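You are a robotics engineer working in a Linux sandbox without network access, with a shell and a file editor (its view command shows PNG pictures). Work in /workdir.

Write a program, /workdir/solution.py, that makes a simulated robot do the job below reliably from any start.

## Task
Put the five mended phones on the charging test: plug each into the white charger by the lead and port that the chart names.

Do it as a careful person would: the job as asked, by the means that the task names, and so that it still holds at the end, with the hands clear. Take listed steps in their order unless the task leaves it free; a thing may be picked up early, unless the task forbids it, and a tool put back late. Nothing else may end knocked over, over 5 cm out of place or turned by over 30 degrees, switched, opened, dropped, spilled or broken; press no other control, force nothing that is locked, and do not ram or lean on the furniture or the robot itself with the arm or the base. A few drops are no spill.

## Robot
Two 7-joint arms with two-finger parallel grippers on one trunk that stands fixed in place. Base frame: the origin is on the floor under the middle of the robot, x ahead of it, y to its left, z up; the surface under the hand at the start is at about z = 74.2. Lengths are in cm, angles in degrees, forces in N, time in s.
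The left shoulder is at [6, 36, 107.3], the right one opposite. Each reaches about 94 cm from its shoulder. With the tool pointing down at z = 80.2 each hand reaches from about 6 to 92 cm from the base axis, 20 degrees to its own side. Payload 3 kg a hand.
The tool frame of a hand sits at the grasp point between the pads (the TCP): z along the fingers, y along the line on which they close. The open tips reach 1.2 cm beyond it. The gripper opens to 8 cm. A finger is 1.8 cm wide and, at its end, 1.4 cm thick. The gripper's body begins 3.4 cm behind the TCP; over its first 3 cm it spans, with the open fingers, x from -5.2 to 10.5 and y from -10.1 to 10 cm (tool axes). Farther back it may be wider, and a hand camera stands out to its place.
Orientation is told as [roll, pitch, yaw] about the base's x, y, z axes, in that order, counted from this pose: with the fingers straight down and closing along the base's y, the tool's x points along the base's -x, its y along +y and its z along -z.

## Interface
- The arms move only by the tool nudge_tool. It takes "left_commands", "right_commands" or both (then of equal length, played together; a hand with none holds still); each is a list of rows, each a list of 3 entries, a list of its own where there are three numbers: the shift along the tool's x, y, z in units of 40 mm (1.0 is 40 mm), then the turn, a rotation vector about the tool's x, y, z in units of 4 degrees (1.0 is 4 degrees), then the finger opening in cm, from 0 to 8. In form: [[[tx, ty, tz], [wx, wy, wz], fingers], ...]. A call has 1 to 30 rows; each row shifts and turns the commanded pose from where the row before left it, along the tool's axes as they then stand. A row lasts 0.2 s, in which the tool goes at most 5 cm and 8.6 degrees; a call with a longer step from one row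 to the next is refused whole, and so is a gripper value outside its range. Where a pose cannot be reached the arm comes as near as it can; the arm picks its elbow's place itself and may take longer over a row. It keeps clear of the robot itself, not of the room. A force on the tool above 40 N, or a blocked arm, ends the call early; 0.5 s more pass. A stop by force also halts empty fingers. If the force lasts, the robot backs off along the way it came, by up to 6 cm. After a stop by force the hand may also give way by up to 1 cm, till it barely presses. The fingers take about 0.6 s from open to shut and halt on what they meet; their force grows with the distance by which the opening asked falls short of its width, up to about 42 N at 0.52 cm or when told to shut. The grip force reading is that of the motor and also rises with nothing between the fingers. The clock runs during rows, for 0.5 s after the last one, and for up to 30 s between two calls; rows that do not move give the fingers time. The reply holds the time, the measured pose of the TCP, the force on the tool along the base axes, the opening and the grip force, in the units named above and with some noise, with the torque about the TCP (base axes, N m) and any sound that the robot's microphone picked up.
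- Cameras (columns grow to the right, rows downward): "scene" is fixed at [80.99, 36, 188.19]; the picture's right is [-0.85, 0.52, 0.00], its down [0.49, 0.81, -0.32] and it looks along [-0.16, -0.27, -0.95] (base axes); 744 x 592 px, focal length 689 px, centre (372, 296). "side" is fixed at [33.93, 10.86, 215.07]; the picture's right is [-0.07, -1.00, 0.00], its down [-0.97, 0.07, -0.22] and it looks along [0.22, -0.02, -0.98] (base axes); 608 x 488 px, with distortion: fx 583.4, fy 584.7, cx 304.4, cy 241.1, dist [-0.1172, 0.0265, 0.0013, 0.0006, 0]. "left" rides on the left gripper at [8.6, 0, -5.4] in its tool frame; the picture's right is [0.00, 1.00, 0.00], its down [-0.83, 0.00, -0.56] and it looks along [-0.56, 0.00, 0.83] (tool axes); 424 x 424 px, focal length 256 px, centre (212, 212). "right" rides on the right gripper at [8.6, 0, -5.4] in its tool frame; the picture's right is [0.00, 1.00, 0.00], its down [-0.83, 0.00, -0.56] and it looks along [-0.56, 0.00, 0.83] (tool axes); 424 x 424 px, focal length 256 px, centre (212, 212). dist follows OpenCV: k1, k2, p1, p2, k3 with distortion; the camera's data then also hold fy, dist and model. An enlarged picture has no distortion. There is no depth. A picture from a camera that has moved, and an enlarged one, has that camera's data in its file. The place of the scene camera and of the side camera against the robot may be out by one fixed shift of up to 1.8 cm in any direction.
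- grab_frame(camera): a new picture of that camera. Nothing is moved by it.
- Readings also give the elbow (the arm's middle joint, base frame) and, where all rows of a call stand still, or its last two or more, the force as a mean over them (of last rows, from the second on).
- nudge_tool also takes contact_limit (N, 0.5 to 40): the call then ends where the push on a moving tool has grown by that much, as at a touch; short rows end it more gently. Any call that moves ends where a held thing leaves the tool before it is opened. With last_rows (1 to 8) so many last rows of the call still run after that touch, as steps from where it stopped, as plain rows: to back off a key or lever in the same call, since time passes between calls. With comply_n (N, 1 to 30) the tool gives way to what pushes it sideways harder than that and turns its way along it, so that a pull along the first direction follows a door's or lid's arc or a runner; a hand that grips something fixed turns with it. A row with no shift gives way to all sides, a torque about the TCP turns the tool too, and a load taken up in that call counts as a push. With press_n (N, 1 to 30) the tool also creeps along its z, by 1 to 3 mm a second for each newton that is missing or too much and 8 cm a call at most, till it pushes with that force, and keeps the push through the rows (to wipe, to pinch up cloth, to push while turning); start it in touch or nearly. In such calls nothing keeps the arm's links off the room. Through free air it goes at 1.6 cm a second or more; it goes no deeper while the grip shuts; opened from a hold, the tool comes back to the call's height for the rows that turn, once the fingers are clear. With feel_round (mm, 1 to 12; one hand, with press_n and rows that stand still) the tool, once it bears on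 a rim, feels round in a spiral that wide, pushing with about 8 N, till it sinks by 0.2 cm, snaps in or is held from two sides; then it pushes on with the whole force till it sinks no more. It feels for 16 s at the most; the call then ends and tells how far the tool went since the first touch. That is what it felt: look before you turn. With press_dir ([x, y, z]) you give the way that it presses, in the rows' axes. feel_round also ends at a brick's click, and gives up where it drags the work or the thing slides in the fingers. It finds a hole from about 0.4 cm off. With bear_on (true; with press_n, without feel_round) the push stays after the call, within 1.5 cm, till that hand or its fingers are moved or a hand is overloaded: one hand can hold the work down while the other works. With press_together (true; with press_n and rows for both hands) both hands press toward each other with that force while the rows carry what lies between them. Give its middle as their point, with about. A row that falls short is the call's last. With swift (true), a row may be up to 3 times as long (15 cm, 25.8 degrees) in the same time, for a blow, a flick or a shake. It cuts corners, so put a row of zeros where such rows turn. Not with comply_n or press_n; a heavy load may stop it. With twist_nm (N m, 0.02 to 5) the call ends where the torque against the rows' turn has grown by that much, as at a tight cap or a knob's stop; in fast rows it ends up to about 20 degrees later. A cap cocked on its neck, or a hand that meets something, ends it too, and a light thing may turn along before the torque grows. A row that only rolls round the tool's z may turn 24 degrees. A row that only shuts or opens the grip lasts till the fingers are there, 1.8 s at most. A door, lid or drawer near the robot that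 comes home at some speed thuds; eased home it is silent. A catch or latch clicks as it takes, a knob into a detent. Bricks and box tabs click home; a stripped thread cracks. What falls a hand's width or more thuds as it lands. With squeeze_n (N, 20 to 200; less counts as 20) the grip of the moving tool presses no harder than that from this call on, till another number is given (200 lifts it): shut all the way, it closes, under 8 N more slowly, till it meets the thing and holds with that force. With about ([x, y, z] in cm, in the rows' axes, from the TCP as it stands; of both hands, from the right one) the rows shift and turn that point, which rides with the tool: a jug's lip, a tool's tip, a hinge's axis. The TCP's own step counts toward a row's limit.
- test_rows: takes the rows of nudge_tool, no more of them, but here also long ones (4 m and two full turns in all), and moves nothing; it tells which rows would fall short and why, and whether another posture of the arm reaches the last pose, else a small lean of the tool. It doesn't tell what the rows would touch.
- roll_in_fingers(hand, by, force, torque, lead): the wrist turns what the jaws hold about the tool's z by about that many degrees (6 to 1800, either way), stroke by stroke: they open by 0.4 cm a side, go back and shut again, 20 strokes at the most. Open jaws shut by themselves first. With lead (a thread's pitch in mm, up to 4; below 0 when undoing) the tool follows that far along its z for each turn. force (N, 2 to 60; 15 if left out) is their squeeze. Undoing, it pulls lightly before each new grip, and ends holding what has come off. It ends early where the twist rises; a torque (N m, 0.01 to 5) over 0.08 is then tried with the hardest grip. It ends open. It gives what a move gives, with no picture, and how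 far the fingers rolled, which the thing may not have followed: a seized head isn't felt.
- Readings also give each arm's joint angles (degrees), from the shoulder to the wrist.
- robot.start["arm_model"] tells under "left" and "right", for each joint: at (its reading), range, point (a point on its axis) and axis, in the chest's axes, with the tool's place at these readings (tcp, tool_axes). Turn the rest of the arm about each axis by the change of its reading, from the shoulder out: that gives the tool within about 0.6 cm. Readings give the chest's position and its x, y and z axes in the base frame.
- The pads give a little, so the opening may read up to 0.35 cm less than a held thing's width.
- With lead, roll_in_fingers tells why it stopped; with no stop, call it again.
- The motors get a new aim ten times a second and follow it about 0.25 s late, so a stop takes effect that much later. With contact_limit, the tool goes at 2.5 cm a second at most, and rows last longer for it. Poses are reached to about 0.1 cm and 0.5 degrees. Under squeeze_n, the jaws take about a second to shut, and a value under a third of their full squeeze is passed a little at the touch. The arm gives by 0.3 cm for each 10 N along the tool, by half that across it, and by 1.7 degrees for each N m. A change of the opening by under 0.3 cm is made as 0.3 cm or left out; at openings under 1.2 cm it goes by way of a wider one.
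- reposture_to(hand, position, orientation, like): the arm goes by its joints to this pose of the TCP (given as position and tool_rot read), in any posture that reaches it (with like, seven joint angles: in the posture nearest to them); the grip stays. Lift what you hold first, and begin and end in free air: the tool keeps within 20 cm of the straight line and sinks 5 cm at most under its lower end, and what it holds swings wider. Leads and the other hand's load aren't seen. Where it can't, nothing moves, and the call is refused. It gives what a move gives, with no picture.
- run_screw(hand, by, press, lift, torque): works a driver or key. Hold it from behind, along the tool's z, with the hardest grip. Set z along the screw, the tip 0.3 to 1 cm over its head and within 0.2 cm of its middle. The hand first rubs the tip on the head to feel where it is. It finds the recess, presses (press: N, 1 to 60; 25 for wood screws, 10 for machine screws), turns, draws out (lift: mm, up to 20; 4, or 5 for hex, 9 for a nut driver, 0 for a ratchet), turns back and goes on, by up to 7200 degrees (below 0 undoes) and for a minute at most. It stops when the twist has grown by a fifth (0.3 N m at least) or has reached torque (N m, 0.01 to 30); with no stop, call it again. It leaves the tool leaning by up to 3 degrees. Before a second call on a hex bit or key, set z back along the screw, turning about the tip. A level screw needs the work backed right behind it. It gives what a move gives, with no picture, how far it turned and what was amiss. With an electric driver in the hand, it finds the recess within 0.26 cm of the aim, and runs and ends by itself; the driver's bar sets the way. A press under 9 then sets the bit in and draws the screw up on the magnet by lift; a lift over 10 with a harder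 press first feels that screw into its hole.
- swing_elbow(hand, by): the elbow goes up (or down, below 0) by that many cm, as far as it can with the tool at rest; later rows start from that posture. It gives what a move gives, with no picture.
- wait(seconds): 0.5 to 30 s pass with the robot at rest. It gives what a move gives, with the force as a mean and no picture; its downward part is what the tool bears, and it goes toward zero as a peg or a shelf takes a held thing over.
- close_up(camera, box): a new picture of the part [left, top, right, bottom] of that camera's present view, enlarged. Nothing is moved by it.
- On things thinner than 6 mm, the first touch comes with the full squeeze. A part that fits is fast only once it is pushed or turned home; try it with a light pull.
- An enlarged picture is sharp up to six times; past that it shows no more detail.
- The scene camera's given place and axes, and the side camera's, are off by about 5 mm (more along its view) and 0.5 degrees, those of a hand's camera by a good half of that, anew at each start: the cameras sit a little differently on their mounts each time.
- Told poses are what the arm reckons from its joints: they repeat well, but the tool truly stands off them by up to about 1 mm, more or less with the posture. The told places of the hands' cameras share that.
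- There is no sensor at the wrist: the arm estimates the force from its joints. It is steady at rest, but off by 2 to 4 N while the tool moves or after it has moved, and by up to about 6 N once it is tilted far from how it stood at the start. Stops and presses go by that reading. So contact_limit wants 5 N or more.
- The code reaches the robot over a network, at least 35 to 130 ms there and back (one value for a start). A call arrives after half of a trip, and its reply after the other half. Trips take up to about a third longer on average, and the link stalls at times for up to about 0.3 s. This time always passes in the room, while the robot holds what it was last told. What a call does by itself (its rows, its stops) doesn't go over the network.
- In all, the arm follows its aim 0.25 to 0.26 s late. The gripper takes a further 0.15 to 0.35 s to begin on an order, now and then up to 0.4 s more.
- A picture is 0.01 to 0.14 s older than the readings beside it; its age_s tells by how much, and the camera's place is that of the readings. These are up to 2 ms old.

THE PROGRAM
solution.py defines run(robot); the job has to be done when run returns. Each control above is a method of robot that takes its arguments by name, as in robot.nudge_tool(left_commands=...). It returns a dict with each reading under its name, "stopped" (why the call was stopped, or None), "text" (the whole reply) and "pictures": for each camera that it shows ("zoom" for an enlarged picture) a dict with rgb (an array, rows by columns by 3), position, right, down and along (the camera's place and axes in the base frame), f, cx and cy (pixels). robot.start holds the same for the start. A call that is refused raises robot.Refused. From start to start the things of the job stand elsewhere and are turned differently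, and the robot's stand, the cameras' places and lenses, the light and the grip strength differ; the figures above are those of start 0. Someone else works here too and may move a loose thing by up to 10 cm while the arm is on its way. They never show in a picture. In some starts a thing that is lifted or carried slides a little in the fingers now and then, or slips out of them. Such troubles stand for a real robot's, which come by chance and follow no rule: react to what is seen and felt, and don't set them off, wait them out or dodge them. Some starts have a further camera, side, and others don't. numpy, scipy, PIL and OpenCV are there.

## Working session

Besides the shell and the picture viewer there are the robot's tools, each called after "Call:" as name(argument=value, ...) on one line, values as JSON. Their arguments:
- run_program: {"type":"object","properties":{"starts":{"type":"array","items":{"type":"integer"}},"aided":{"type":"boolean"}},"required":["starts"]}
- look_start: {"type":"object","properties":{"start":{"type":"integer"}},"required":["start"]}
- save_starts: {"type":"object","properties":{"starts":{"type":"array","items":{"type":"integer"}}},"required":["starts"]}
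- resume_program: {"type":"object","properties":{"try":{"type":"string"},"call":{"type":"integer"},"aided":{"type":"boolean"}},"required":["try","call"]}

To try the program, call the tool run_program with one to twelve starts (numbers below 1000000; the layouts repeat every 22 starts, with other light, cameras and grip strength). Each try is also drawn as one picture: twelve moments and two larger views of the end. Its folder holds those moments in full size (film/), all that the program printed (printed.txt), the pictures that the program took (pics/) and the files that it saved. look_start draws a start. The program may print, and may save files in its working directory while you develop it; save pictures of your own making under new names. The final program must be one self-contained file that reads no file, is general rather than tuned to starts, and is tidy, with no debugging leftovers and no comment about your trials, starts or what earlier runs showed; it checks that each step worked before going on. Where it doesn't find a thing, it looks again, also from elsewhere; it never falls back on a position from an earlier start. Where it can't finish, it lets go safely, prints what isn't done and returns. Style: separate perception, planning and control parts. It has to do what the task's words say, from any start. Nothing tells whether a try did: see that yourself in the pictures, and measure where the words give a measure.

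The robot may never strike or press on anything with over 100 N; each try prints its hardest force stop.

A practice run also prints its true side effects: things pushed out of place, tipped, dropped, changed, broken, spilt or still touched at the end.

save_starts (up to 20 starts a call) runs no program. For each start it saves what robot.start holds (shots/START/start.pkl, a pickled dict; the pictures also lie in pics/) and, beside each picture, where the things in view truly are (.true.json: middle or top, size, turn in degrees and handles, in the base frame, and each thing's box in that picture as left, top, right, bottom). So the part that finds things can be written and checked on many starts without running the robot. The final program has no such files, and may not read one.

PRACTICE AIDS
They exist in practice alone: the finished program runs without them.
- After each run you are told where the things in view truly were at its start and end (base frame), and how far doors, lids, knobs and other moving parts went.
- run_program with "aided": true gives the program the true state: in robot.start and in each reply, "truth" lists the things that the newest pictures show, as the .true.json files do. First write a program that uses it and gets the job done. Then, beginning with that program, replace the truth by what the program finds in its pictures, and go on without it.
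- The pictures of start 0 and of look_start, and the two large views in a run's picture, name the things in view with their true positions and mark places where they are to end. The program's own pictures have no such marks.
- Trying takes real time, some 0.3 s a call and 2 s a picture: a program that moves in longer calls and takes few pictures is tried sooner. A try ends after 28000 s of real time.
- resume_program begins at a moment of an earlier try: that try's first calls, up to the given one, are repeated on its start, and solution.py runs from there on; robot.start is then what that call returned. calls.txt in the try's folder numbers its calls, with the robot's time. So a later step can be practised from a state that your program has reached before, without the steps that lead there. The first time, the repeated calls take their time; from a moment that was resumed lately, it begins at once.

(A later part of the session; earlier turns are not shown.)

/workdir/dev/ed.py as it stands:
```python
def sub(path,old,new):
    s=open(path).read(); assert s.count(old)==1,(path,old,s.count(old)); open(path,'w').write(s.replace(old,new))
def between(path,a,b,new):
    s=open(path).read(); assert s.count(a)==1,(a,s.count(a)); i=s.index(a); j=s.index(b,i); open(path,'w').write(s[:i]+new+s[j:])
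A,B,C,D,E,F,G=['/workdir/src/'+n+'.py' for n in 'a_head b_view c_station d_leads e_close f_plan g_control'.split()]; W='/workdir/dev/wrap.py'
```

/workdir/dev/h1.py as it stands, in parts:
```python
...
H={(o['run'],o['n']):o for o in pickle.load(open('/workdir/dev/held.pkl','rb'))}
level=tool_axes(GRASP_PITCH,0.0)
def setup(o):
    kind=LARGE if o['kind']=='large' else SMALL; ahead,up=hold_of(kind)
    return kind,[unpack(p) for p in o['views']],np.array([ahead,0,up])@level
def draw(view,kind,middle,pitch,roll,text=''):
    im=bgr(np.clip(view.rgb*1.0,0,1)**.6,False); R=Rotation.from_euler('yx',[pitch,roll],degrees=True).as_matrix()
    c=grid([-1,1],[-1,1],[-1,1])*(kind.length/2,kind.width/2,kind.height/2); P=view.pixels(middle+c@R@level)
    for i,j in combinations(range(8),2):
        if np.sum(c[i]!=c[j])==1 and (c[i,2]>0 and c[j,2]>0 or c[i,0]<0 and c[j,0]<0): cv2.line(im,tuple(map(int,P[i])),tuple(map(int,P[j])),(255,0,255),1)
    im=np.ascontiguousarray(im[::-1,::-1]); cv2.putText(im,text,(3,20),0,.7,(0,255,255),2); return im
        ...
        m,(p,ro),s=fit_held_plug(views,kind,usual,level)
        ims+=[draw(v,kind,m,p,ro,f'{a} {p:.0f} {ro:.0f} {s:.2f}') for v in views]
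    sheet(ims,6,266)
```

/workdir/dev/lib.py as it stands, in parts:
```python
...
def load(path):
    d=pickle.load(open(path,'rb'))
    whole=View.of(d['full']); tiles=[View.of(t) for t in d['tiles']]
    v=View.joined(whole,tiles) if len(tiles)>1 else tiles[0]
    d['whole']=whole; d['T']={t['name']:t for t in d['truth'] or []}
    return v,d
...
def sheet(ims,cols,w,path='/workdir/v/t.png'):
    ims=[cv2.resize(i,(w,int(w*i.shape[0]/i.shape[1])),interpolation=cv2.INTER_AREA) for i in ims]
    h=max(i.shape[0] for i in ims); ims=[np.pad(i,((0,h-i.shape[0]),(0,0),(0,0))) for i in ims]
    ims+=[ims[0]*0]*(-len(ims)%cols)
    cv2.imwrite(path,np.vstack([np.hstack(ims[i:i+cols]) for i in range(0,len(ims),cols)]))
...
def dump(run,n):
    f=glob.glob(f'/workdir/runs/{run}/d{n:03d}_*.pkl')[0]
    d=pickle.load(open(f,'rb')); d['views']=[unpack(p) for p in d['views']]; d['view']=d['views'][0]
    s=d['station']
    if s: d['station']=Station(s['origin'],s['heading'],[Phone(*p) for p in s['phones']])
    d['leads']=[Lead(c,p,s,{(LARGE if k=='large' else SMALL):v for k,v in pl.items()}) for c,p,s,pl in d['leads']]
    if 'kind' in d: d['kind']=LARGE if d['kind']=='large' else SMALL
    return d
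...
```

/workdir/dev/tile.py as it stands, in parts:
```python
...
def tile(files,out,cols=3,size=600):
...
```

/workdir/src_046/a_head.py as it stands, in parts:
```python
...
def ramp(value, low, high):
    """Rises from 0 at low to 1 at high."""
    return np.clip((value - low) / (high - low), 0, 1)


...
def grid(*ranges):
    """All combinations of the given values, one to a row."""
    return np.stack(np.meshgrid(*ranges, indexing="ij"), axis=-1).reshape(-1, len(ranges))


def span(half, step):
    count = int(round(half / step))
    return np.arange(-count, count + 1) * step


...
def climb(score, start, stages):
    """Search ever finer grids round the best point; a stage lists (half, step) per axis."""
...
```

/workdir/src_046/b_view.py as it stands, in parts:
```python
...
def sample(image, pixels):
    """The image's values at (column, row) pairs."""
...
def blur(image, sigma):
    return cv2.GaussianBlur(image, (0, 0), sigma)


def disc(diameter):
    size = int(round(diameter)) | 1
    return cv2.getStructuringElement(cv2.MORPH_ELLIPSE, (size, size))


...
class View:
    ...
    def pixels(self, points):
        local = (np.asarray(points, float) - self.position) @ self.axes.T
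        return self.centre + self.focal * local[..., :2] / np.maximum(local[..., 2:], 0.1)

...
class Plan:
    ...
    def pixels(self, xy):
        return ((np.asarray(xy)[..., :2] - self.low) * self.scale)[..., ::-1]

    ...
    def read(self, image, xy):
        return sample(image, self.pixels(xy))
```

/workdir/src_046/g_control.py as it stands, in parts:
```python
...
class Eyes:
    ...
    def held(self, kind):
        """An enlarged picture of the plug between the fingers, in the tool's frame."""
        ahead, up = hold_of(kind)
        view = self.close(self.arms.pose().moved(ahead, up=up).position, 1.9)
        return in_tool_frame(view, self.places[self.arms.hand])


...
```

View /workdir/v/t.png

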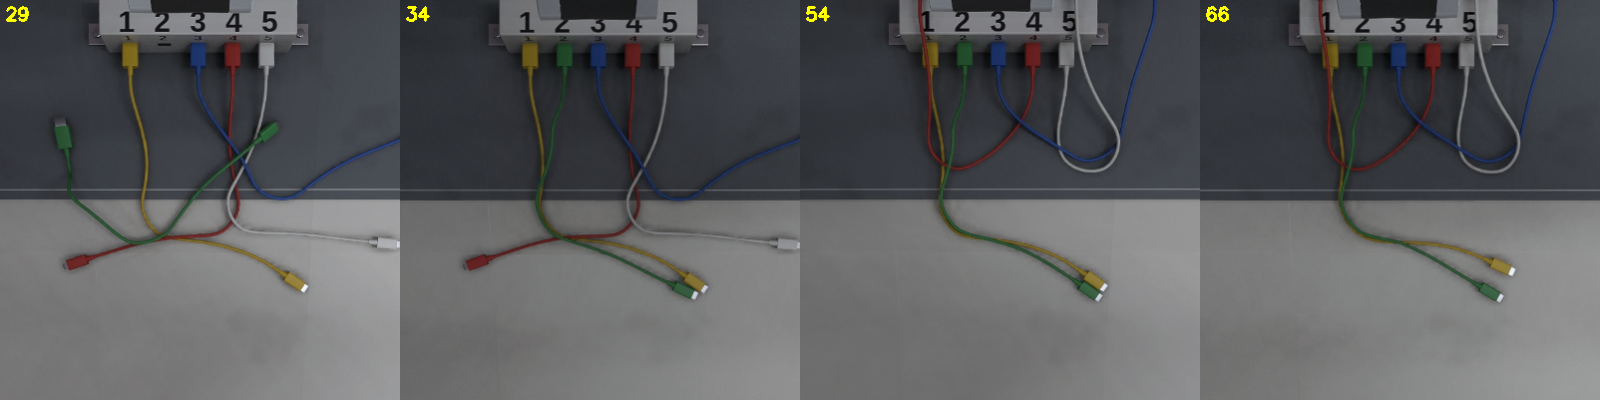

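```bash
cd /workdir && cat > dev/h2.py <<'E'
__name__='x'
exec(open('/workdir/dev/h1.py').read())
def fit_held_plug(views, kind, usual, level):
    long, wide, high = kind.length / 2, kind.width / 2, kind.height / 2
    beside_cord = np.outer([-1, 1], np.linspace(0.34, wide - 0.18, 4)).ravel()
    flanks = np.repeat([-wide, wide], 4)
    edges = np.array([np.column_stack(np.broadcast_arrays(*edge)) for edge in (
        (long - 0.05, np.linspace(0.25 - wide, wide - 0.25, 8), high),
        (-long, beside_cord, high - 0.03), (-long, beside_cord, -high),
        (-long, flanks, np.tile(np.linspace(0.18 - high, high - 0.18, 4), 2)))])
    across = np.zeros(edges.shape)
    across[:3, :, 2], across[3, :, 1] = 0.028, 0.028
    top = grid(np.linspace(0.45 - long, long - 0.55, 7), np.array([-0.4, 0, 0.4]) * wide, [high])
    sight = (usual - views[0].position) @ level.T * (1, 0, 1)
    sight /= np.linalg.norm(sight)
    ways = np.array([sight, (-sight[2], 0, sight[0]), (0, 1, 0)])
    images = [np.log(blur(view.rgb, 1.5) + 0.08) for view in views]
    lines = [cv2.dilate(ramp(cv2.morphologyEx(image, cv2.MORPH_GRADIENT, disc(5)).sum(axis=-1), LO, HI), disc(9)) for image in images]

    def posed(points, poses):
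        turns = Rotation.from_euler("yx", poses[:, 3:], degrees=True).as_matrix()
        return usual + ((poses[:, :3] @ ways)[:, None] + points.reshape(-1, 3) @ turns) @ level

    def sharpness(poses):
        sides = [posed(edges + gap, poses) for gap in (across, -across)]
        steps = [np.abs(np.subtract(*(sample(image, view.pixels(side)) for side in sides))).sum(axis=-1)
                 for view, image in zip(views, images)]
        return np.tanh(5 * np.min(steps, axis=0)).reshape(-1, 4, 8).mean(axis=2)

    def clutter(poses):
        face = posed(top, poses)
        return np.max([sample(image, view.pixels(face)).mean(axis=1) for view, image in zip(views, lines)], axis=0)

    def merit(poses):
        unusual = np.sum((poses / (0.3, 0.5, 0.3, 9, 25)) ** 2, axis=1)
        return sharpness(poses) @ (0.3, 0.25, 0.3, 0.15) - WC * clutter(poses) - 0.07 * np.sqrt(1 + 4 * unusual)

    stages = [[(0.75, 0.25), (0.81, 0.03), (0, 1), (27, 1.5), (0, 1)],
              [(0.2, 0.05), (0.03, 0.01), (0.12, 0.03), (1.5, 0.5), (4, 2)]]
    fits = []
    for roll in sorted(span(42, 7), key=abs):
        fits.append(climb(merit, [0, 0, 0, 0, roll], stages))
        if fits[0][1] > 0.8:
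            break
    pose, m = max(fits, key=lambda fit: fit[1])
    return usual + pose[:2] @ ways[:2] @ level, pose[3:], sharpness(pose[None])[0, :3].mean(), clutter(pose[None])[0], m
LO,HI,WC=.2,.45,1.0
if sys.argv[1]=='all':
    res={}
    for k,o in list(H.items())[int(sys.argv[2])::2]:
        kind,views,usual=setup(o); t=time.time(); m,(p,r),s,c,me=fit_held_plug(views,kind,usual,level)
        res[k]=(*((m-usual)@level.T)[::2],p,r,s,c,me,time.time()-t)
    pickle.dump(res,open(f'/tmp/h{sys.argv[2]}.pkl','wb'))
else:
    ims=[]
    for a in sys.argv[1:]:
        r,n=a.split(':'); o=H[r[:3]+'_start'+r[4:],int(n)]; kind,views,usual=setup(o)
        m,(p,ro),s,c,me=fit_held_plug(views,kind,usual,level); print(a,views[0].rgb.shape,((m-usual)@level.T)[::2].round(2),p,ro,'s %.2f c %.2f m %.2f'%(s,c,me),o['true'])
        ims+=[draw(views[-1],kind,m,p,ro,f'{a} {p:.0f} {ro:.0f} {s:.2f}')]
    sheet(ims,6,266)
E
OMP_NUM_THREADS=1 python dev/h2.py 036_57:10 036_57:14 037_69:30 037_69:51 041_77:78 046_76:30 046_76:33 046_87:51 046_87:65 046_87:93 041_82:11 037_67:12 046_87:67 041_77:51 041_77:67 037_77:45 037_79:10 046_87:95
```

```text
036_57:10 (424, 424, 3) [-0.02  0.07] -8.0 42.0 s 0.86 c 0.06 m 0.53 [0.04, 0.15, 0.0]
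036_57:14 (424, 424, 3) [0.13 0.18] -1.5 26.0 s 0.95 c 0.01 m 0.76 [-0.03, 0.24, -1.0]
037_69:30 (424, 424, 3) [0.19 0.24] -12.0 0.0 s 0.83 c 0.06 m 0.56 [0.08, 0.08, -11.0]
037_69:51 (424, 424, 3) [0.14 0.39] -8.5 0.0 s 0.61 c 0.15 m 0.30 [0.06, 0.23, -20.0]
041_77:78 (424, 424, 3) [0.07 0.3 ] -1.0 -31.0 s 0.80 c 0.05 m 0.53 [0.28, 0.15, 0.0]
046_76:30 (424, 424, 3) [0.13 0.31] -0.5 -35.0 s 0.88 c 0.04 m 0.62 [0.04, 0.37, 0.0]
046_76:33 (424, 424, 3) [0.18 0.3 ] -1.5 -37.0 s 0.88 c 0.09 m 0.55 [0.04, 0.29, 0.0]
046_87:51 (424, 424, 3) [0.17 0.03] -14.0 -17.0 s 0.74 c 0.04 m 0.44 [0.1, 0.21, 0.0]
046_87:65 (424, 424, 3) [-0.14 -0.09] 1.5 -4.0 s 0.48 c 0.00 m 0.45 [-0.02, -0.25, 1.0]
046_87:93 (424, 424, 3) [0.13 0.06] 0.0 25.0 s 0.95 c 0.04 m 0.74 [0.02, 0.15, 0.0]
041_82:11 (424, 424, 3) [-0.03  0.06] -7.5 -2.0 s 0.67 c 0.00 m 0.57 [-0.16, 0.06, -7.0]
037_67:12 (424, 424, 3) [0.09 0.08] -1.5 0.0 s 0.78 c 0.00 m 0.66 [0.27, -0.04, 0.0]
046_87:67 (424, 424, 3) [-0.02 -0.06] 2.0 4.0 s 0.92 c 0.00 m 0.83 [-0.5, -0.01, 25.0]
041_77:51 (424, 424, 3) [-0.04 -0.23] 1.0 -2.0 s 0.54 c 0.00 m 0.50 [-1.06, -0.18, 31.0]
041_77:67 (424, 424, 3) [-0.06 -0.16] 0.0 0.0 s 0.70 c 0.01 m 0.69 [-1.08, 0.0, 17.0]
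037_77:45 (424, 424, 3) [0.02 0.04] 5.0 -5.0 s 0.80 c 0.00 m 0.71 [-0.56, 0.08, 21.0]
037_79:10 (424, 424, 3) [0.01 0.03] 0.5 0.0 s 0.80 c 0.00 m 0.67 [0.23, -0.07, 0.0]
046_87:95 (424, 424, 3) [-0.01 -0.16] -8.5 28.0 s 0.75 c 0.02 m 0.50 [-0.55, 0.4, 9.0]
```

View /workdir/v/t.png

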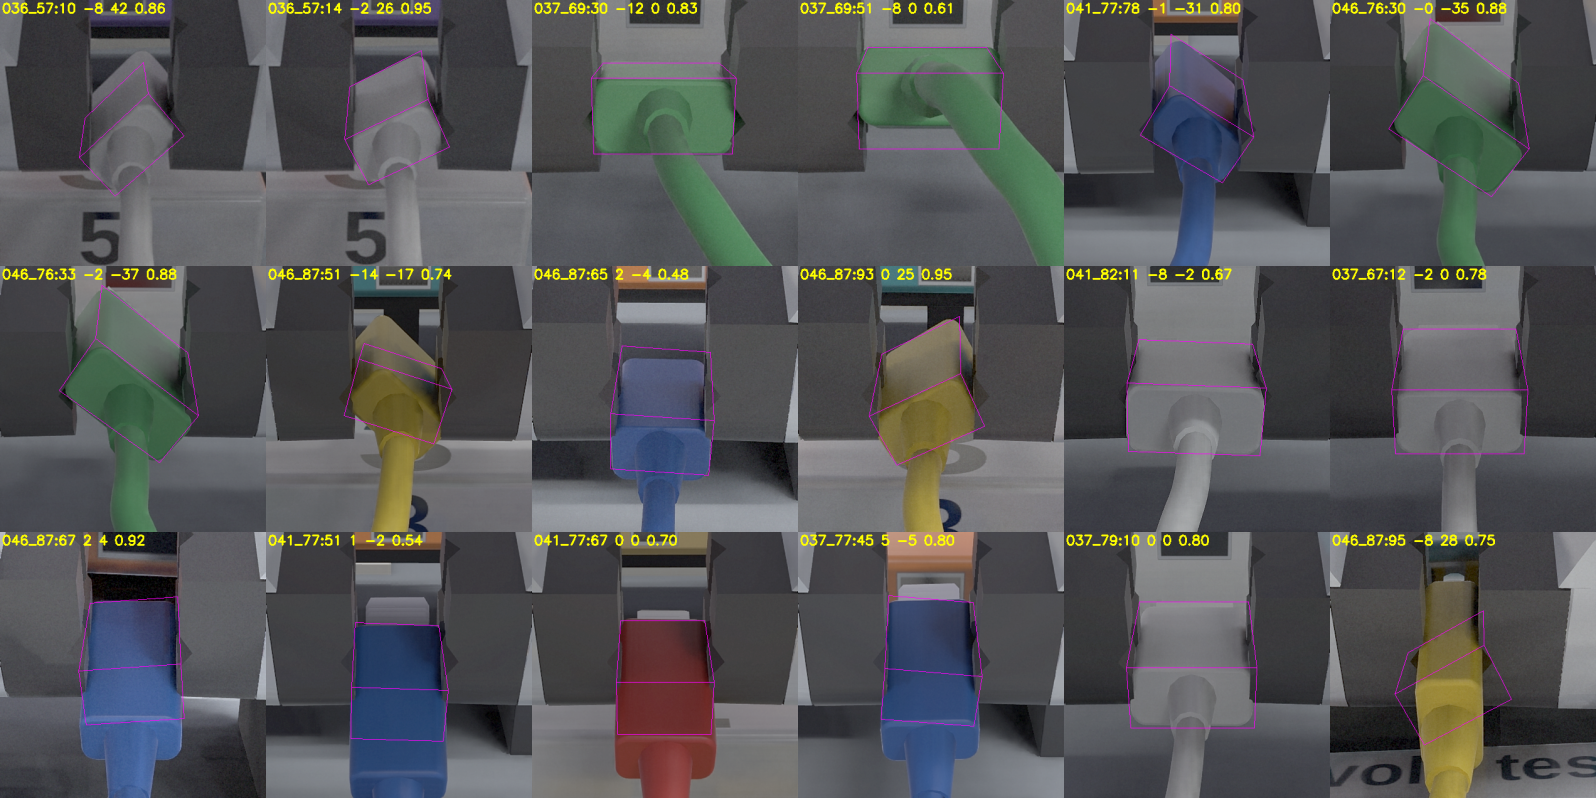

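```bash
cd /workdir && python - <<'E'
exec(open('/workdir/dev/ed.py').read())
P='/workdir/dev/h2.py'
between(P,"    def sharpness(poses):","    def clutter(poses):",'''    def steps(poses, gap):
        sides = [posed(edges + side * gap * across, poses) for side in (-1, 1)]
        return np.array([np.abs(np.subtract(*(sample(image, view.pixels(side)) for side in sides))).sum(axis=-1)
                         for view, image in zip(views, images)]).reshape(len(views), -1, 4, 8)

    def sharpness(poses):
        return np.tanh(5 * np.maximum(steps(poses, 0.028).min(axis=0) - FL, 0)).mean(axis=2)

''')
sub(P,"across[:3, :, 2], across[3, :, 1] = 0.028, 0.028","across[:3, :, 2], across[3, :, 1] = 1, 1")
sub(P,"        return sharpness(poses) @ (0.3, 0.25, 0.3, 0.15) - WC * clutter(poses) - 0.07 * np.sqrt(1 + 4 * unusual)",
"        outline = np.tanh(G * steps(poses, 0.09).max(axis=0)).mean(axis=2) @ (0.35, 0, 0.45, 0.2)\n        return sharpness(poses) @ (0.3, 0.25, 0.3, 0.15) + WO * outline - WC * clutter(poses) - PR * np.sqrt(1 + 4 * unusual)")
sub(P,"LO,HI,WC=.2,.45,1.0","LO,HI,WC,FL,G,WO,PR,EX=.2,.45,1.0,.05,1.2,.6,.05,1.25")
sub(P,"fits[0][1] > 0.8","fits[0][1] > EX")
sub(P,"[[(0.75, 0.25), (0.81, 0.03), (0, 1), (27, 1.5), (0, 1)],","[[(1.0, 0.25), (0.72, 0.04), (0, 1), (32, 2), (0, 1)],")
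sub(P,"[(0.2, 0.05), (0.03, 0.01), (0.12, 0.03), (1.5, 0.5), (4, 2)]]","[(0.2, 0.1), (0.04, 0.02), (0.12, 0.03), (2, 1), (4, 2)],\n              [(0.1, 0.05), (0.02, 0.01), (0.02, 0.02), (1, 0.5), (2, 2)]]")
E
time OMP_NUM_THREADS=1 python dev/h2.py 036_57:10 036_57:14 037_69:30 037_69:51 041_77:78 046_76:30 046_76:33 046_87:51 046_87:65 046_87:93 041_82:11 037_67:12 046_87:67 041_77:51 041_77:67 037_77:45 037_79:10 046_87:95
```

```text
036_57:10 (424, 424, 3) [-0.12  0.23] -0.5 46.0 s 0.92 c 0.17 m 1.07 [0.04, 0.15, 0.0]
036_57:14 (424, 424, 3) [0.13 0.18] -1.5 26.0 s 0.92 c 0.01 m 1.32 [-0.03, 0.24, -1.0]
037_69:30 (424, 424, 3) [0.09 0.26] -12.0 -1.0 s 0.77 c 0.02 m 1.07 [0.08, 0.08, -11.0]
037_69:51 (424, 424, 3) [0.13 0.38] -8.0 0.0 s 0.54 c 0.19 m 0.71 [0.06, 0.23, -20.0]
041_77:78 (424, 424, 3) [0.34 0.18] -2.0 -34.0 s 0.82 c 0.10 m 0.99 [0.28, 0.15, 0.0]
046_76:30 (424, 424, 3) [0.22 0.28] 0.0 -36.0 s 0.83 c 0.05 m 1.09 [0.04, 0.37, 0.0]
046_76:33 (424, 424, 3) [0.18 0.3 ] -1.0 -38.0 s 0.83 c 0.09 m 1.05 [0.04, 0.29, 0.0]
046_87:51 (424, 424, 3) [0.27 0.39] 2.0 37.0 s 0.81 c 0.25 m 0.91 [0.1, 0.21, 0.0]
046_87:65 (424, 424, 3) [-0.14 -0.09] 1.5 -4.0 s 0.34 c 0.00 m 0.92 [-0.02, -0.25, 1.0]
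046_87:93 (424, 424, 3) [0.08 0.06] 0.0 26.0 s 0.92 c 0.03 m 1.28 [0.02, 0.15, 0.0]
041_82:11 (424, 424, 3) [-0.13  0.08] -8.0 -2.0 s 0.56 c 0.00 m 0.97 [-0.16, 0.06, -7.0]
037_67:12 (424, 424, 3) [0.13 0.07] -1.0 0.0 s 0.70 c 0.00 m 1.07 [0.27, -0.04, 0.0]
046_87:67 (424, 424, 3) [-0.48 -0.12] 17.0 0.0 s 0.99 c 0.04 m 1.25 [-0.5, -0.01, 25.0]
041_77:51 (424, 424, 3) [-0.35 -0.32] 15.0 1.0 s 0.65 c 0.00 m 1.01 [-1.06, -0.18, 31.0]
041_77:67 (424, 424, 3) [-0.68 -0.2 ] 20.0 0.0 s 0.97 c 0.01 m 1.26 [-1.08, 0.0, 17.0]
037_77:45 (424, 424, 3) [-0.58  0.02] 20.0 2.0 s 0.99 c 0.00 m 1.26 [-0.56, 0.08, 21.0]
037_79:10 (424, 424, 3) [-0.13  0.08] -0.5 0.0 s 0.78 c 0.00 m 1.12 [0.23, -0.07, 0.0]
046_87:95 (424, 424, 3) [-0.27 -0.67] -16.5 -7.0 s 0.78 c 0.07 m 0.86 [-0.55, 0.4, 9.0]
real	1m31.993s
user	1m23.670s
sys	0m10.528s
```

View /workdir/v/t.png

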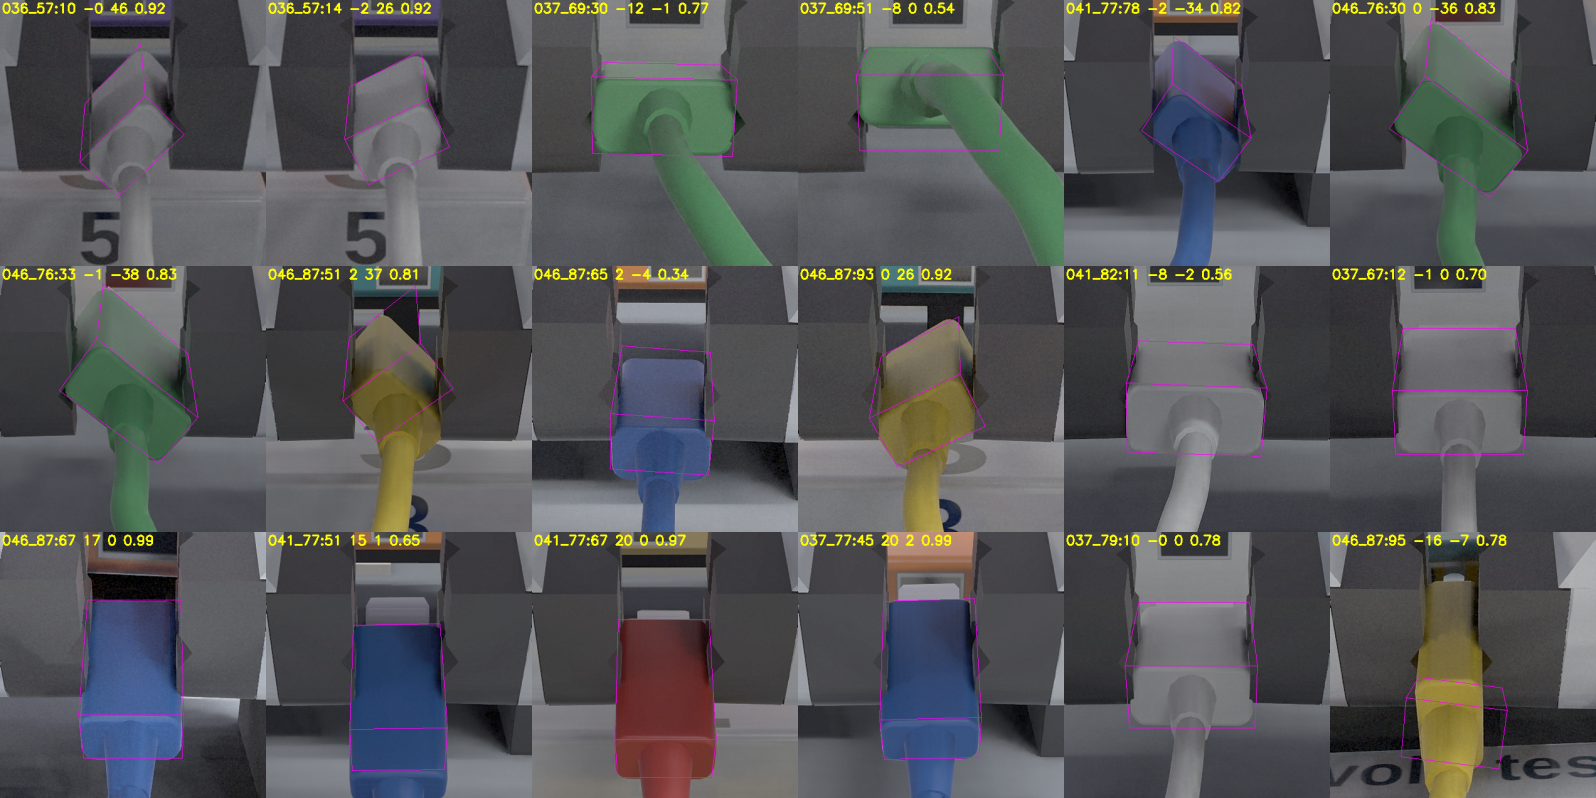

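```bash
cd /workdir && export OMP_NUM_THREADS=1; (python dev/h2.py all 0 & python dev/h2.py all 1; wait); cat > dev/h3.py <<'E'
import pickle,numpy as np
H={(o['run'],o['n']):o for o in pickle.load(open('/workdir/dev/held.pkl','rb'))}
R={**pickle.load(open('/tmp/h0.pkl','rb')),**pickle.load(open('/tmp/h1.pkl','rb'))}
D=[];print('time',np.mean([r[-1] for r in R.values()]))
for k,r in sorted(R.items()):
    o=H[k]; half={'large':2.1,'small':1.7}[o['kind']]
    tip=lambda a,u,p:u+half*np.sin(np.radians(p))
    dt=tip(*r[:3])-tip(*o['old'][:3]); ok='s' in o['seat'].split('pushes')[-1]
    if abs(dt)>.07 or r[4]-r[5]<.6 or abs(r[3]-o['old'][3])>5: print(k[0][:3]+'_'+k[0][9:],k[1],o['kind'][0],'new',np.round(r[:7],2).tolist(),'old',o['old'][:4],'dtip %.2f'%dt,'snap' if ok else '')
    else: D.append((dt,r[0]-o['old'][0],r[2]-o['old'][2],r[4]-r[5],r[6]))
D=np.array(D); print(len(D),D.mean(0).round(3),D.std(0).round(3),np.percentile(D[:,3],[0,2,5,10,50]).round(2),np.percentile(D[:,4],[0,5,10,20,50]).round(2))
E
python dev/h3.py
```

```text
time 1.1129045320593793
036_57 10 s new [-0.12, 0.23, -0.5, 46.0, 0.92, 0.17, 1.07] old [0.35, 0.73, -11.5, 0.0] dtip -0.17 
037_67 26 l new [-0.01, -0.02, -2.0, 0.0, 0.91, 0.0, 1.43] old [0.0, 0.0, -0.5, 0.0] dtip -0.07 snap
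037_69 30 l new [0.09, 0.26, -12.0, -1.0, 0.77, 0.02, 1.07] old [0.07, 0.5, -2.0, 0.0] dtip -0.60 
037_69 32 l new [0.19, 0.24, -12.0, -1.0, 0.76, 0.02, 1.11] old [0.11, 0.16, -16.5, 0.0] dtip 0.24 snap
037_69 36 l new [0.03, 0.08, -16.0, -20.0, 0.47, 0.05, 0.69] old [0.13, 0.21, -16.0, 0.0] dtip -0.13 snap
037_69 47 l new [0.08, 0.51, -3.0, 2.0, 0.88, 0.3, 0.97] old [0.08, 0.22, -16.0, 0.0] dtip 0.76 snap
037_69 51 l new [0.13, 0.38, -8.0, 0.0, 0.54, 0.19, 0.71] old [0.18, 0.52, -14.0, 0.0] dtip 0.07 
037_69 53 l new [0.07, 0.36, -14.5, -21.0, 0.53, 0.0, 0.75] old [0.18, 0.5, -14.5, 0.0] dtip -0.14 snap
037_73 14 l new [0.1, -0.03, -2.0, -2.0, 0.92, 0.0, 1.38] old [0.01, 0.02, -1.0, 0.0] dtip -0.09 snap
037_77 45 s new [-0.58, 0.02, 20.0, 2.0, 0.99, 0.0, 1.26] old [0.02, 0.04, 5.0, -5.0] dtip 0.42 
041_70 40 s new [0.03, -0.22, 0.0, 2.0, 0.97, 0.0, 1.43] old [-0.09, -0.1, 4.5, 0.0] dtip -0.26 snap
041_72 50 s new [0.08, 0.06, 4.0, -2.0, 0.88, 0.0, 1.33] old [0.0, 0.01, 0.0, -3.0] dtip 0.17 snap
041_74 11 l new [0.01, -0.1, -2.0, 0.0, 0.98, 0.0, 1.45] old [-0.03, -0.06, -1.0, 0.0] dtip -0.08 snap
041_75 9 l new [0.19, -0.06, -1.5, 0.0, 0.71, 0.0, 1.07] old [0.06, 0.03, 0.0, 0.0] dtip -0.15 snap
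041_75 19 l new [0.11, -0.13, -1.5, 0.0, 0.93, 0.0, 1.36] old [0.07, -0.09, -0.5, 0.0] dtip -0.07 snap
041_77 51 s new [-0.35, -0.32, 15.0, 1.0, 0.65, 0.0, 1.01] old [0.1, 0.38, -4.5, -3.0] dtip -0.13 
041_77 55 s new [-0.35, -0.32, 15.0, 1.0, 0.65, 0.0, 1.01] old [0.11, 0.41, -4.5, -3.0] dtip -0.16 
041_77 67 s new [-0.68, -0.2, 20.0, 0.0, 0.97, 0.01, 1.26] old [-0.11, -0.13, 0.0, 0.0] dtip 0.51 snap
041_77 78 s new [0.34, 0.18, -2.0, -34.0, 0.82, 0.1, 0.99] old [0.2, 0.35, -1.5, -10.0] dtip -0.18 
041_78 16 l new [-0.01, -0.03, -1.0, 1.0, 0.8, 0.0, 1.24] old [-0.03, 0.05, 1.5, 0.0] dtip -0.17 snap
041_82 11 l new [-0.13, 0.08, -8.0, -2.0, 0.56, 0.0, 0.97] old [-0.03, 0.06, -7.5, -2.0] dtip 0.01 snap
046_76 30 l new [0.22, 0.28, 0.0, -36.0, 0.83, 0.05, 1.09] old [0.19, 0.58, 0.0, 0.0] dtip -0.30 
046_76 33 l new [0.18, 0.3, -1.0, -38.0, 0.83, 0.09, 1.05] old [0.3, 0.59, -1.0, 2.0] dtip -0.29 snap
046_83 11 l new [0.01, -0.11, -2.0, -2.0, 0.94, 0.0, 1.47] old [-0.03, -0.07, -1.0, 0.0] dtip -0.08 snap
046_87 51 s new [0.27, 0.39, 2.0, 37.0, 0.81, 0.25, 0.91] old [0.19, 0.6, 3.0, 7.0] dtip -0.24 
046_87 65 s new [-0.14, -0.09, 1.5, -4.0, 0.34, 0.0, 0.92] old [0.43, 0.66, -8.5, -2.0] dtip -0.46 
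046_87 67 s new [-0.48, -0.12, 17.0, 0.0, 0.99, 0.04, 1.25] old [-0.03, -0.06, 2.0, 2.0] dtip 0.38 
046_87 93 s new [0.08, 0.06, 0.0, 26.0, 0.92, 0.03, 1.28] old [0.29, 0.59, -0.5, 3.0] dtip -0.51 
046_87 95 s new [-0.27, -0.67, -16.5, -7.0, 0.78, 0.07, 0.86] old [-0.05, 0.28, 4.5, 7.0] dtip -1.56 
316 [-0.008  0.01  -0.019  0.939  1.399] [0.021 0.04  0.533 0.057 0.083] [0.7  0.77 0.8  0.87 0.96] [1.07 1.21 1.29 1.36 1.42]
```

```bash
cd /workdir && export OMP_NUM_THREADS=1; python dev/h2.py 037_69:32 037_69:36 037_69:47 037_69:53 041_70:40 041_72:50 041_75:9 041_78:16 037_73:14 037_67:26 046_83:11 041_74:11 | cut -d')' -f2; cp v/t.png v/a.png; python dev/h1.py 041_70:40 041_72:50 041_75:9 041_78:16 037_73:14 037_69:47; python - <<'E'
import cv2,numpy as np,pickle
a=cv2.imread('/workdir/v/a.png');b=cv2.imread('/workdir/v/t.png'); w=266
row=np.hstack([b[r*w:(r+1)*w,c*w:(c+1)*w] for r in (0,1) for c in (1,3,5)])
cv2.imwrite('/workdir/v/t.png',np.vstack([a,row]))
for o in pickle.load(open('/workdir/dev/held.pkl','rb')):
    if (o['run'][:3]+'_'+o['run'][9:],o['n']) in [('041_70',40),('041_72',50),('041_75',9),('041_78',16),('037_73',14),('037_69',47),('037_69',32)]: print(o['run'],o['n'],o['seat'])
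E
```

```text
 [0.19 0.24] -12.0 -1.0 s 0.76 c 0.02 m 1.11 [0.08, 0.15, -11.0]
 [0.03 0.08] -16.0 -20.0 s 0.47 c 0.05 m 0.69 [0.06, 0.12, -14.0]
 [0.08 0.51] -3.0 2.0 s 0.88 c 0.30 m 0.97 [0.06, 0.07, -14.0]
 [0.07 0.36] -14.5 -21.0 s 0.53 c 0.00 m 0.75 [0.04, 0.28, -18.0]
 [ 0.03 -0.22] 0.0 2.0 s 0.97 c 0.00 m 1.43 [0.09, -0.2, 0.0]
 [0.08 0.06] 4.0 -2.0 s 0.88 c 0.00 m 1.33 [0.08, 0.09, 1.0]
 [ 0.19 -0.06] -1.5 0.0 s 0.71 c 0.00 m 1.07 [0.26, -0.03, 0.0]
 [-0.01 -0.03] -1.0 1.0 s 0.80 c 0.00 m 1.24 [-0.04, 0.0, 0.0]
 [ 0.1  -0.03] -2.0 -2.0 s 0.92 c 0.00 m 1.38 [0.25, -0.07, 0.0]
 [-0.01 -0.02] -2.0 0.0 s 0.91 c 0.00 m 1.43 [0.02, -0.03, 1.0]
 [ 0.01 -0.11] -2.0 -2.0 s 0.94 c 0.00 m 1.47 [0.01, -0.09, 0.0]
 [ 0.01 -0.1 ] -2.0 0.0 s 0.98 c 0.00 m 1.45 [0.18, -0.22, 0.0]
037_start69 32 TROUBLE the plug sits badly in the fingers
037_start69 47 TROUBLE the plug sits badly in the fingers
037_start73 14   seat True off [-0.16, 0.07, 0.06] pushes 1.36s
041_start70 40   seat True off [0.31, -0.0, -0.18] pushes 1.45 0.89s~
041_start72 50   seat True off [-0.13, -0.04, 0.06] pushes 1.33s
041_start75 9   seat True off [-0.01, 0.12, 0.11] pushes 1.22s
041_start78 16   seat True off [0.01, 0.05, 0.18] pushes 2.08 1.19s
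```

View /workdir/v/t.png

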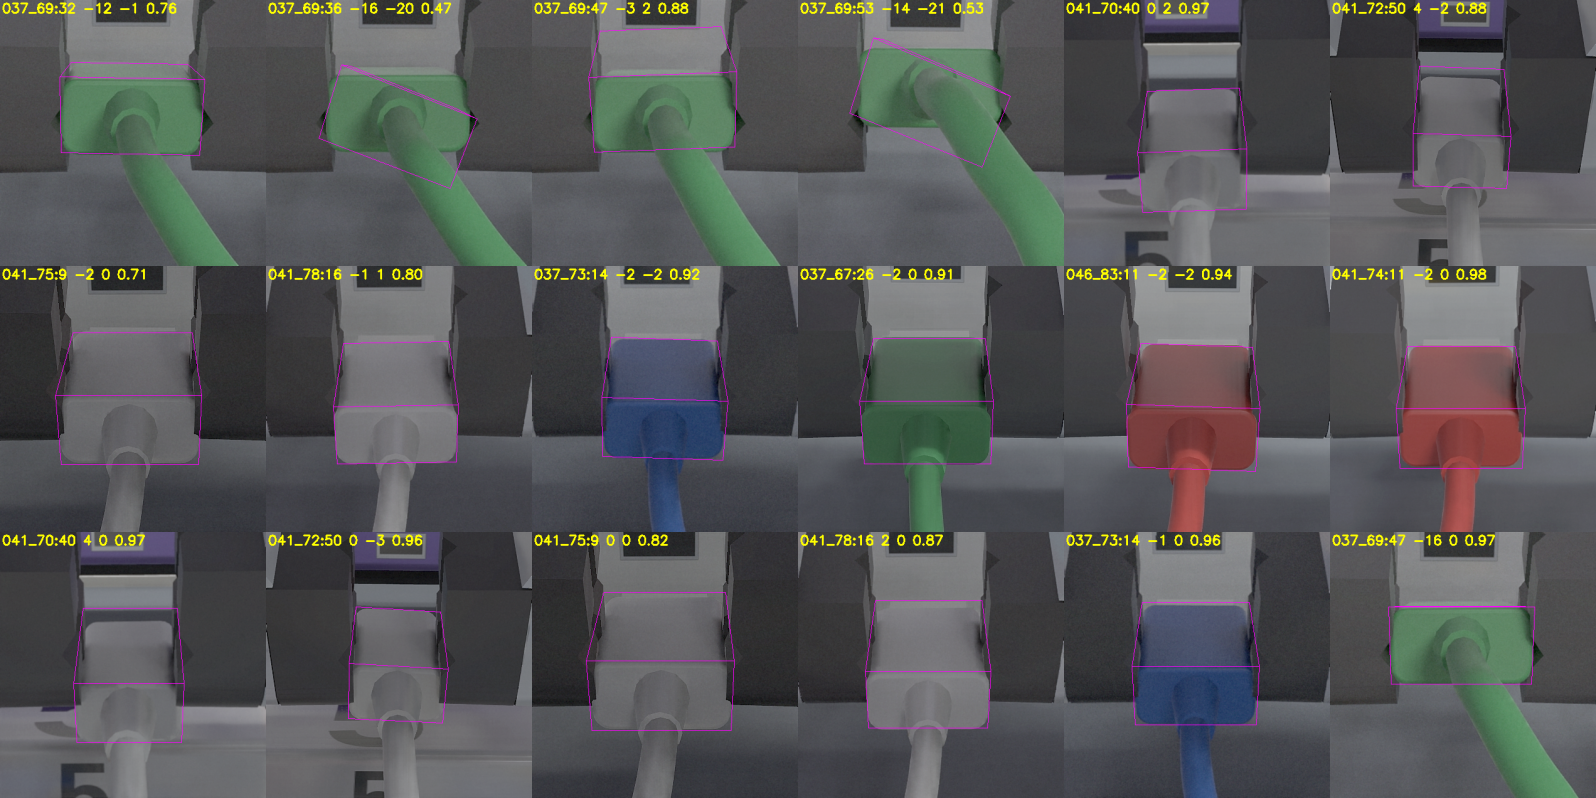

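```bash
cd /workdir && export OMP_NUM_THREADS=1; python - <<'E'
exec(open('/workdir/dev/ed.py').read())
P='/workdir/dev/h2.py'
sub(P,"long - 0.55, 7)","long - 0.4, 9)")
sub(P,"        return np.max([sample(image, view.pixels(face)).mean(axis=1) for view, image in zip(views, lines)], axis=0)","        return ramp(poses[:, 3], -14, -5) * np.max([sample(image, view.pixels(face)).mean(axis=1) for view, image in zip(views, lines)], axis=0)")
sub(P,".05,1.25",".05,1.2")
E
(python dev/h2.py all 0 & python dev/h2.py all 1; wait); python dev/h3.py | cut -c1-130; grep -B4 -A3 "STICKS" runs/04[0-5]*/log.txt | grep -E "STICKS|seat|home|gap" | cut -c6-150
```

```text
time 0.8992679671964784
036_57 10 s new [0.26, 0.63, -18.0, -2.0, 0.93, 0.0, 1.21] old [0.35, 0.73, -11.5, 0.0] dtip -0.29 
037_67 26 l new [-0.01, -0.02, -2.0, 0.0, 0.91, 0.0, 1.43] old [0.0, 0.0, -0.5, 0.0] dtip -0.07 snap
037_69 30 l new [0.11, 0.15, -17.0, 0.0, 0.96, 0.0, 1.25] old [0.07, 0.5, -2.0, 0.0] dtip -0.89 
037_69 47 l new [0.22, 0.18, -17.0, 2.0, 0.95, 0.0, 1.25] old [0.08, 0.22, -16.0, 0.0] dtip -0.08 snap
037_73 14 l new [0.1, -0.03, -2.0, -2.0, 0.92, 0.0, 1.38] old [0.01, 0.02, -1.0, 0.0] dtip -0.09 snap
037_77 45 s new [-0.54, 0.0, 20.5, 2.0, 0.98, 0.0, 1.26] old [0.02, 0.04, 5.0, -5.0] dtip 0.41 
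037_81 28 l new [-0.02, 0.23, -4.5, -28.0, 0.95, 0.06, 1.27] old [-0.15, 0.29, -4.0, -26.0] dtip -0.08 snap
041_70 40 s new [0.03, -0.22, 0.0, 2.0, 0.97, 0.0, 1.43] old [-0.09, -0.1, 4.5, 0.0] dtip -0.26 snap
041_73 46 s new [0.16, 0.12, -4.0, 2.0, 0.99, 0.0, 1.41] old [0.02, 0.19, -4.0, 0.0] dtip -0.07 snap
041_74 11 l new [0.01, -0.1, -2.0, 0.0, 0.98, 0.0, 1.45] old [-0.03, -0.06, -1.0, 0.0] dtip -0.08 snap
041_75 9 l new [0.19, -0.06, -1.5, 0.0, 0.71, 0.0, 1.07] old [0.06, 0.03, 0.0, 0.0] dtip -0.15 snap
041_75 19 l new [0.11, -0.13, -1.5, 0.0, 0.93, 0.0, 1.36] old [0.07, -0.09, -0.5, 0.0] dtip -0.07 snap
041_77 51 s new [0.18, 0.7, -24.0, -4.0, 0.98, 0.0, 1.22] old [0.1, 0.38, -4.5, -3.0] dtip -0.23 
041_77 55 s new [0.33, 0.68, -24.0, 0.0, 0.97, 0.0, 1.22] old [0.11, 0.41, -4.5, -3.0] dtip -0.29 
041_77 67 s new [-0.68, -0.2, 20.0, 0.0, 0.96, 0.0, 1.26] old [-0.11, -0.13, 0.0, 0.0] dtip 0.51 snap
041_77 78 s new [0.35, 0.58, -24.0, -33.0, 0.88, 0.0, 1.09] old [0.2, 0.35, -1.5, -10.0] dtip -0.41 
041_78 16 l new [-0.01, -0.03, -1.0, 1.0, 0.8, 0.0, 1.24] old [-0.03, 0.05, 1.5, 0.0] dtip -0.17 snap
041_82 11 l new [-0.13, 0.08, -8.0, -2.0, 0.56, 0.0, 0.97] old [-0.03, 0.06, -7.5, -2.0] dtip 0.01 snap
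046_76 30 l new [0.22, 0.28, 0.0, -36.0, 0.83, 0.04, 1.1] old [0.19, 0.58, 0.0, 0.0] dtip -0.30 
046_76 33 l new [0.18, 0.3, -1.5, -38.0, 0.85, 0.08, 1.05] old [0.3, 0.59, -1.0, 2.0] dtip -0.31 snap
046_83 11 l new [0.01, -0.11, -2.0, -2.0, 0.94, 0.0, 1.47] old [-0.03, -0.07, -1.0, 0.0] dtip -0.08 snap
046_87 51 s new [0.09, 0.61, -26.0, -40.0, 0.96, 0.0, 1.14] old [0.19, 0.6, 3.0, 7.0] dtip -0.82 
046_87 65 s new [0.36, 0.63, -26.0, 1.0, 0.89, 0.0, 1.11] old [0.43, 0.66, -8.5, -2.0] dtip -0.52 
046_87 93 s new [0.13, 0.05, 0.0, 26.0, 0.92, 0.03, 1.28] old [0.29, 0.59, -0.5, 3.0] dtip -0.53 
046_87 95 s new [-0.29, -0.72, -15.0, -22.0, 0.77, 0.0, 0.97] old [-0.05, 0.28, 4.5, 7.0] dtip -1.58 
320 [-0.01   0.01  -0.058  0.937  1.395] [0.021 0.042 0.534 0.058 0.088] [0.7  0.76 0.8  0.86 0.96] [1.07 1.19 1.27 1.36 1.42]
041_start68/log.txt-[109 210s]   seat True off [-0.41, -0.05, -0.15] pushes 1.65 1.61
041_start68/log.txt-[110 214s]   home 1.51 [68.5, 1.8, 77.22]
041_start68/log.txt:[112 216s] STEP STICKS False
041_start75/log.txt-[438 875s]   seat True off [-0.28, -0.08, -0.09] pushes 1.68 1.48
041_start75/log.txt-[439 878s]   home 1.48 [69.19, -8.78, 81.1]
041_start75/log.txt:[441 880s] STEP STICKS False
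041_start77/log.txt-[140 305s]   seat True off [-0.26, -0.03, -0.23] pushes 1.57 1.46
041_start77/log.txt-[141 309s]   home 1.50 [68.6, -8.19, 77.13]
041_start77/log.txt:[143 311s] STEP STICKS False
041_start77/log.txt-[416 894s]   seat True off [0.53, -0.01, -0.59] pushes 0.67~ 0.67~
041_start77/log.txt-[417 897s]   home 1.47 [75.08, -16.0, 80.59]
041_start77/log.txt:[419 899s] STEP STICKS False
041_start77/log.txt-[434 931s]   seat True off [0.62, -0.05, -0.2] pushes 0.58~ 0.58~
041_start77/log.txt-[435 934s]   home 1.49 [74.98, -16.05, 80.47]
041_start77/log.txt:[437 937s] STEP STICKS False
041_start77/log.txt-[453 969s]   seat True off [0.58, -0.03, -0.18] pushes 0.62 0.62~
041_start77/log.txt-[454 972s]   home 1.49 [74.98, -16.04, 80.46]
041_start77/log.txt:[456 975s] STEP STICKS False
041_start77/log.txt-[528 1134s]   seat True off [0.52, 0.14, -0.13] pushes 1.65 0.68~
041_start77/log.txt-[529 1137s]   home 1.47 [75.07, 6.92, 81.03]
041_start77/log.txt:[531 1140s] STEP STICKS False
041_start77/log.txt-[583 1248s]   seat True off [-0.02, -0.08, -0.37] pushes 1.44 1.22
041_start77/log.txt-[584 1251s]   home 1.51 [74.55, -8.52, 80.7]
041_start77/log.txt-[590 1269s]   home -0.18~ 0.69 1.50 [74.53, -8.5, 80.57]
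041_start77/log.txt:[590 1269s] STEP STICKS True
041_start77/log.txt-[595 1279s]   gap d074 white small (0.43, 0.94) true [75.73, -8.73, 79.8] port [76.23, -8.41, 80.01]
041_start77/log.txt-[761 1610s]   seat True off [0.54, -0.08, -0.38] pushes 1.70 0.66~
041_start77/log.txt-[762 1612s]   home 1.50 [75.08, 6.73, 80.77]
041_start77/log.txt-[768 1631s]   home 0.02~ 0.53 1.49 [75.05, 6.74, 80.76]
041_start77/log.txt:[768 1631s] STEP STICKS True
041_start77/log.txt-[776 1646s]   gap d094 red small (0.45, 0.92) true [75.72, 6.6, 79.8] port [76.14, 6.8, 79.99]
```

```bash
cd /workdir && sed -n '/^def evenly_in_line/,/^def glyph/p' src/c_station.py | head -90; grep -n "port d" runs/041_start77/log.txt | awk -F'[][ ]' '$2>=583 && $2<=590 || $2>=761 && $2<=768' | cut -c1-140; ls runs/046_start87/*.pkl | grep -v -E "scene|aim|port|held|gap"; tail -3 runs/046_start87/log.txt | cut -c1-200
```

```text
def evenly_in_line(points, tolerance):
    """Whether points, taken in their order, stand in a straight and evenly spaced row."""
    index = np.arange(len(points))
    step, first = np.polyfit(index, points, 1)
    return np.abs(first + index[:, None] * step - points).max() < tolerance


def find_phone_front(view, colour, near, heading):
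    """The middle of a phone's front end, from where its colour begins; None if it does not."""
    along = span(3.5, 0.02)
    strip = placed(grid(along, np.array([-2.2, -1.9, -1.6, -1.3, 1.3, 1.6, 1.9, 2.2])), near, heading)
    seen = chroma(sample(view.smooth, view.pixels(lift(strip, PHONE_TOP - PHONE_THICKNESS + 0.1))))
    alike = (np.abs(seen - chroma(colour)) < 0.55 * abs(chroma(colour))).reshape(len(along), -1)
    rise = np.cumsum(0.5 - alike.mean(axis=1))
    edge = np.argmax(rise)
    if rise[edge] < 8 or rise[edge] - rise[-1] < 8:
        return None
    return near + along[edge] * heading_vector(heading)


def find_station(view):
    """Find the row of phones by their coloured backs."""
    plan = Plan(view, PHONE_TOP, view.position[:2] + (-5, -45), view.position[:2] + (65, 45), 8)
    rgb = blur(plan.rgb, 0.8)
    colour = chroma(rgb)
    change = sum(np.abs(slope) for slope in np.gradient(colour))
    backs = plan.seen & (np.abs(colour) > 0.22) & (rgb.max(axis=-1) > 0.2 * np.percentile(rgb, 95))
    cores = cv2.morphologyEx((backs & (change < 0.07)).astype(np.uint8), cv2.MORPH_OPEN, disc(15))
    cores = cv2.morphologyEx(cores, cv2.MORPH_CLOSE, np.ones((37, 1), np.uint8))
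    phones = []
    for blob in blobs(cores, 15 * plan.scale ** 2):
        xy = plan.places(blob)
        length, width = np.percentile(xy, 99, axis=0) - np.percentile(xy, 1, axis=0)
        if not (4.5 < width < 7.8 and length < 16):
            continue
        painted = blob[backs[blob[:, 1], blob[:, 0]]]
        tint = np.median(rgb[painted[:, 1], painted[:, 0]], axis=0)
        middle = np.median(xy[:, 1])
        front = find_phone_front(view, tint, np.array([xy[:, 0].min(), middle]), 0.0)
        if front is not None:
            phones.append(Phone(front, tint))
    for first in phones:
        row = [phone for phone in phones if abs(phone.front[0] - first.front[0]) < 5
               and -0.1 < first.front[1] - phone.front[1] < 34]
        row.sort(key=lambda phone: -phone.front[1])
        fronts = np.array([phone.front for phone in row])
        if len(row) == LEADS and evenly_in_line(fronts[:, 1:], 1.0):
            slopes = [(a[0] - b[0]) / (a[1] - b[1]) for a, b in combinations(fronts, 2)]
            slope, middle = np.median(slopes), fronts[:, 1].mean()
            origin = [np.median(fronts[:, 0] - slope * (fronts[:, 1] - middle)), middle]
            return Station(np.array(origin), -np.degrees(np.arctan(slope)), row)
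    raise Trouble("the five phones are not in view")


def ink_of(grey, size):
    """How much darker each pixel is than the paper to its left and right, from 0 to 1."""
    paper = cv2.morphologyEx(grey, cv2.MORPH_CLOSE, np.ones((1, size), np.uint8))
    return 1 - grey / np.maximum(paper, 1e-3), paper


def glyph(blob):
135:[586 1253s]   port d073 [76.23, -8.68, 79.79] sight [0.0, -0.27, -0.22] score 0.6
175:[764 1615s]   port d093 [76.14, 6.39, 79.33] sight [0.0, -0.41, -0.66] score 0.6
[1335 2339s] TROUBLE the port does not show
[1389 2397s] DEV ABORT
[1390 2400s] END real 1927 cpu 331 elbow 17.3
```

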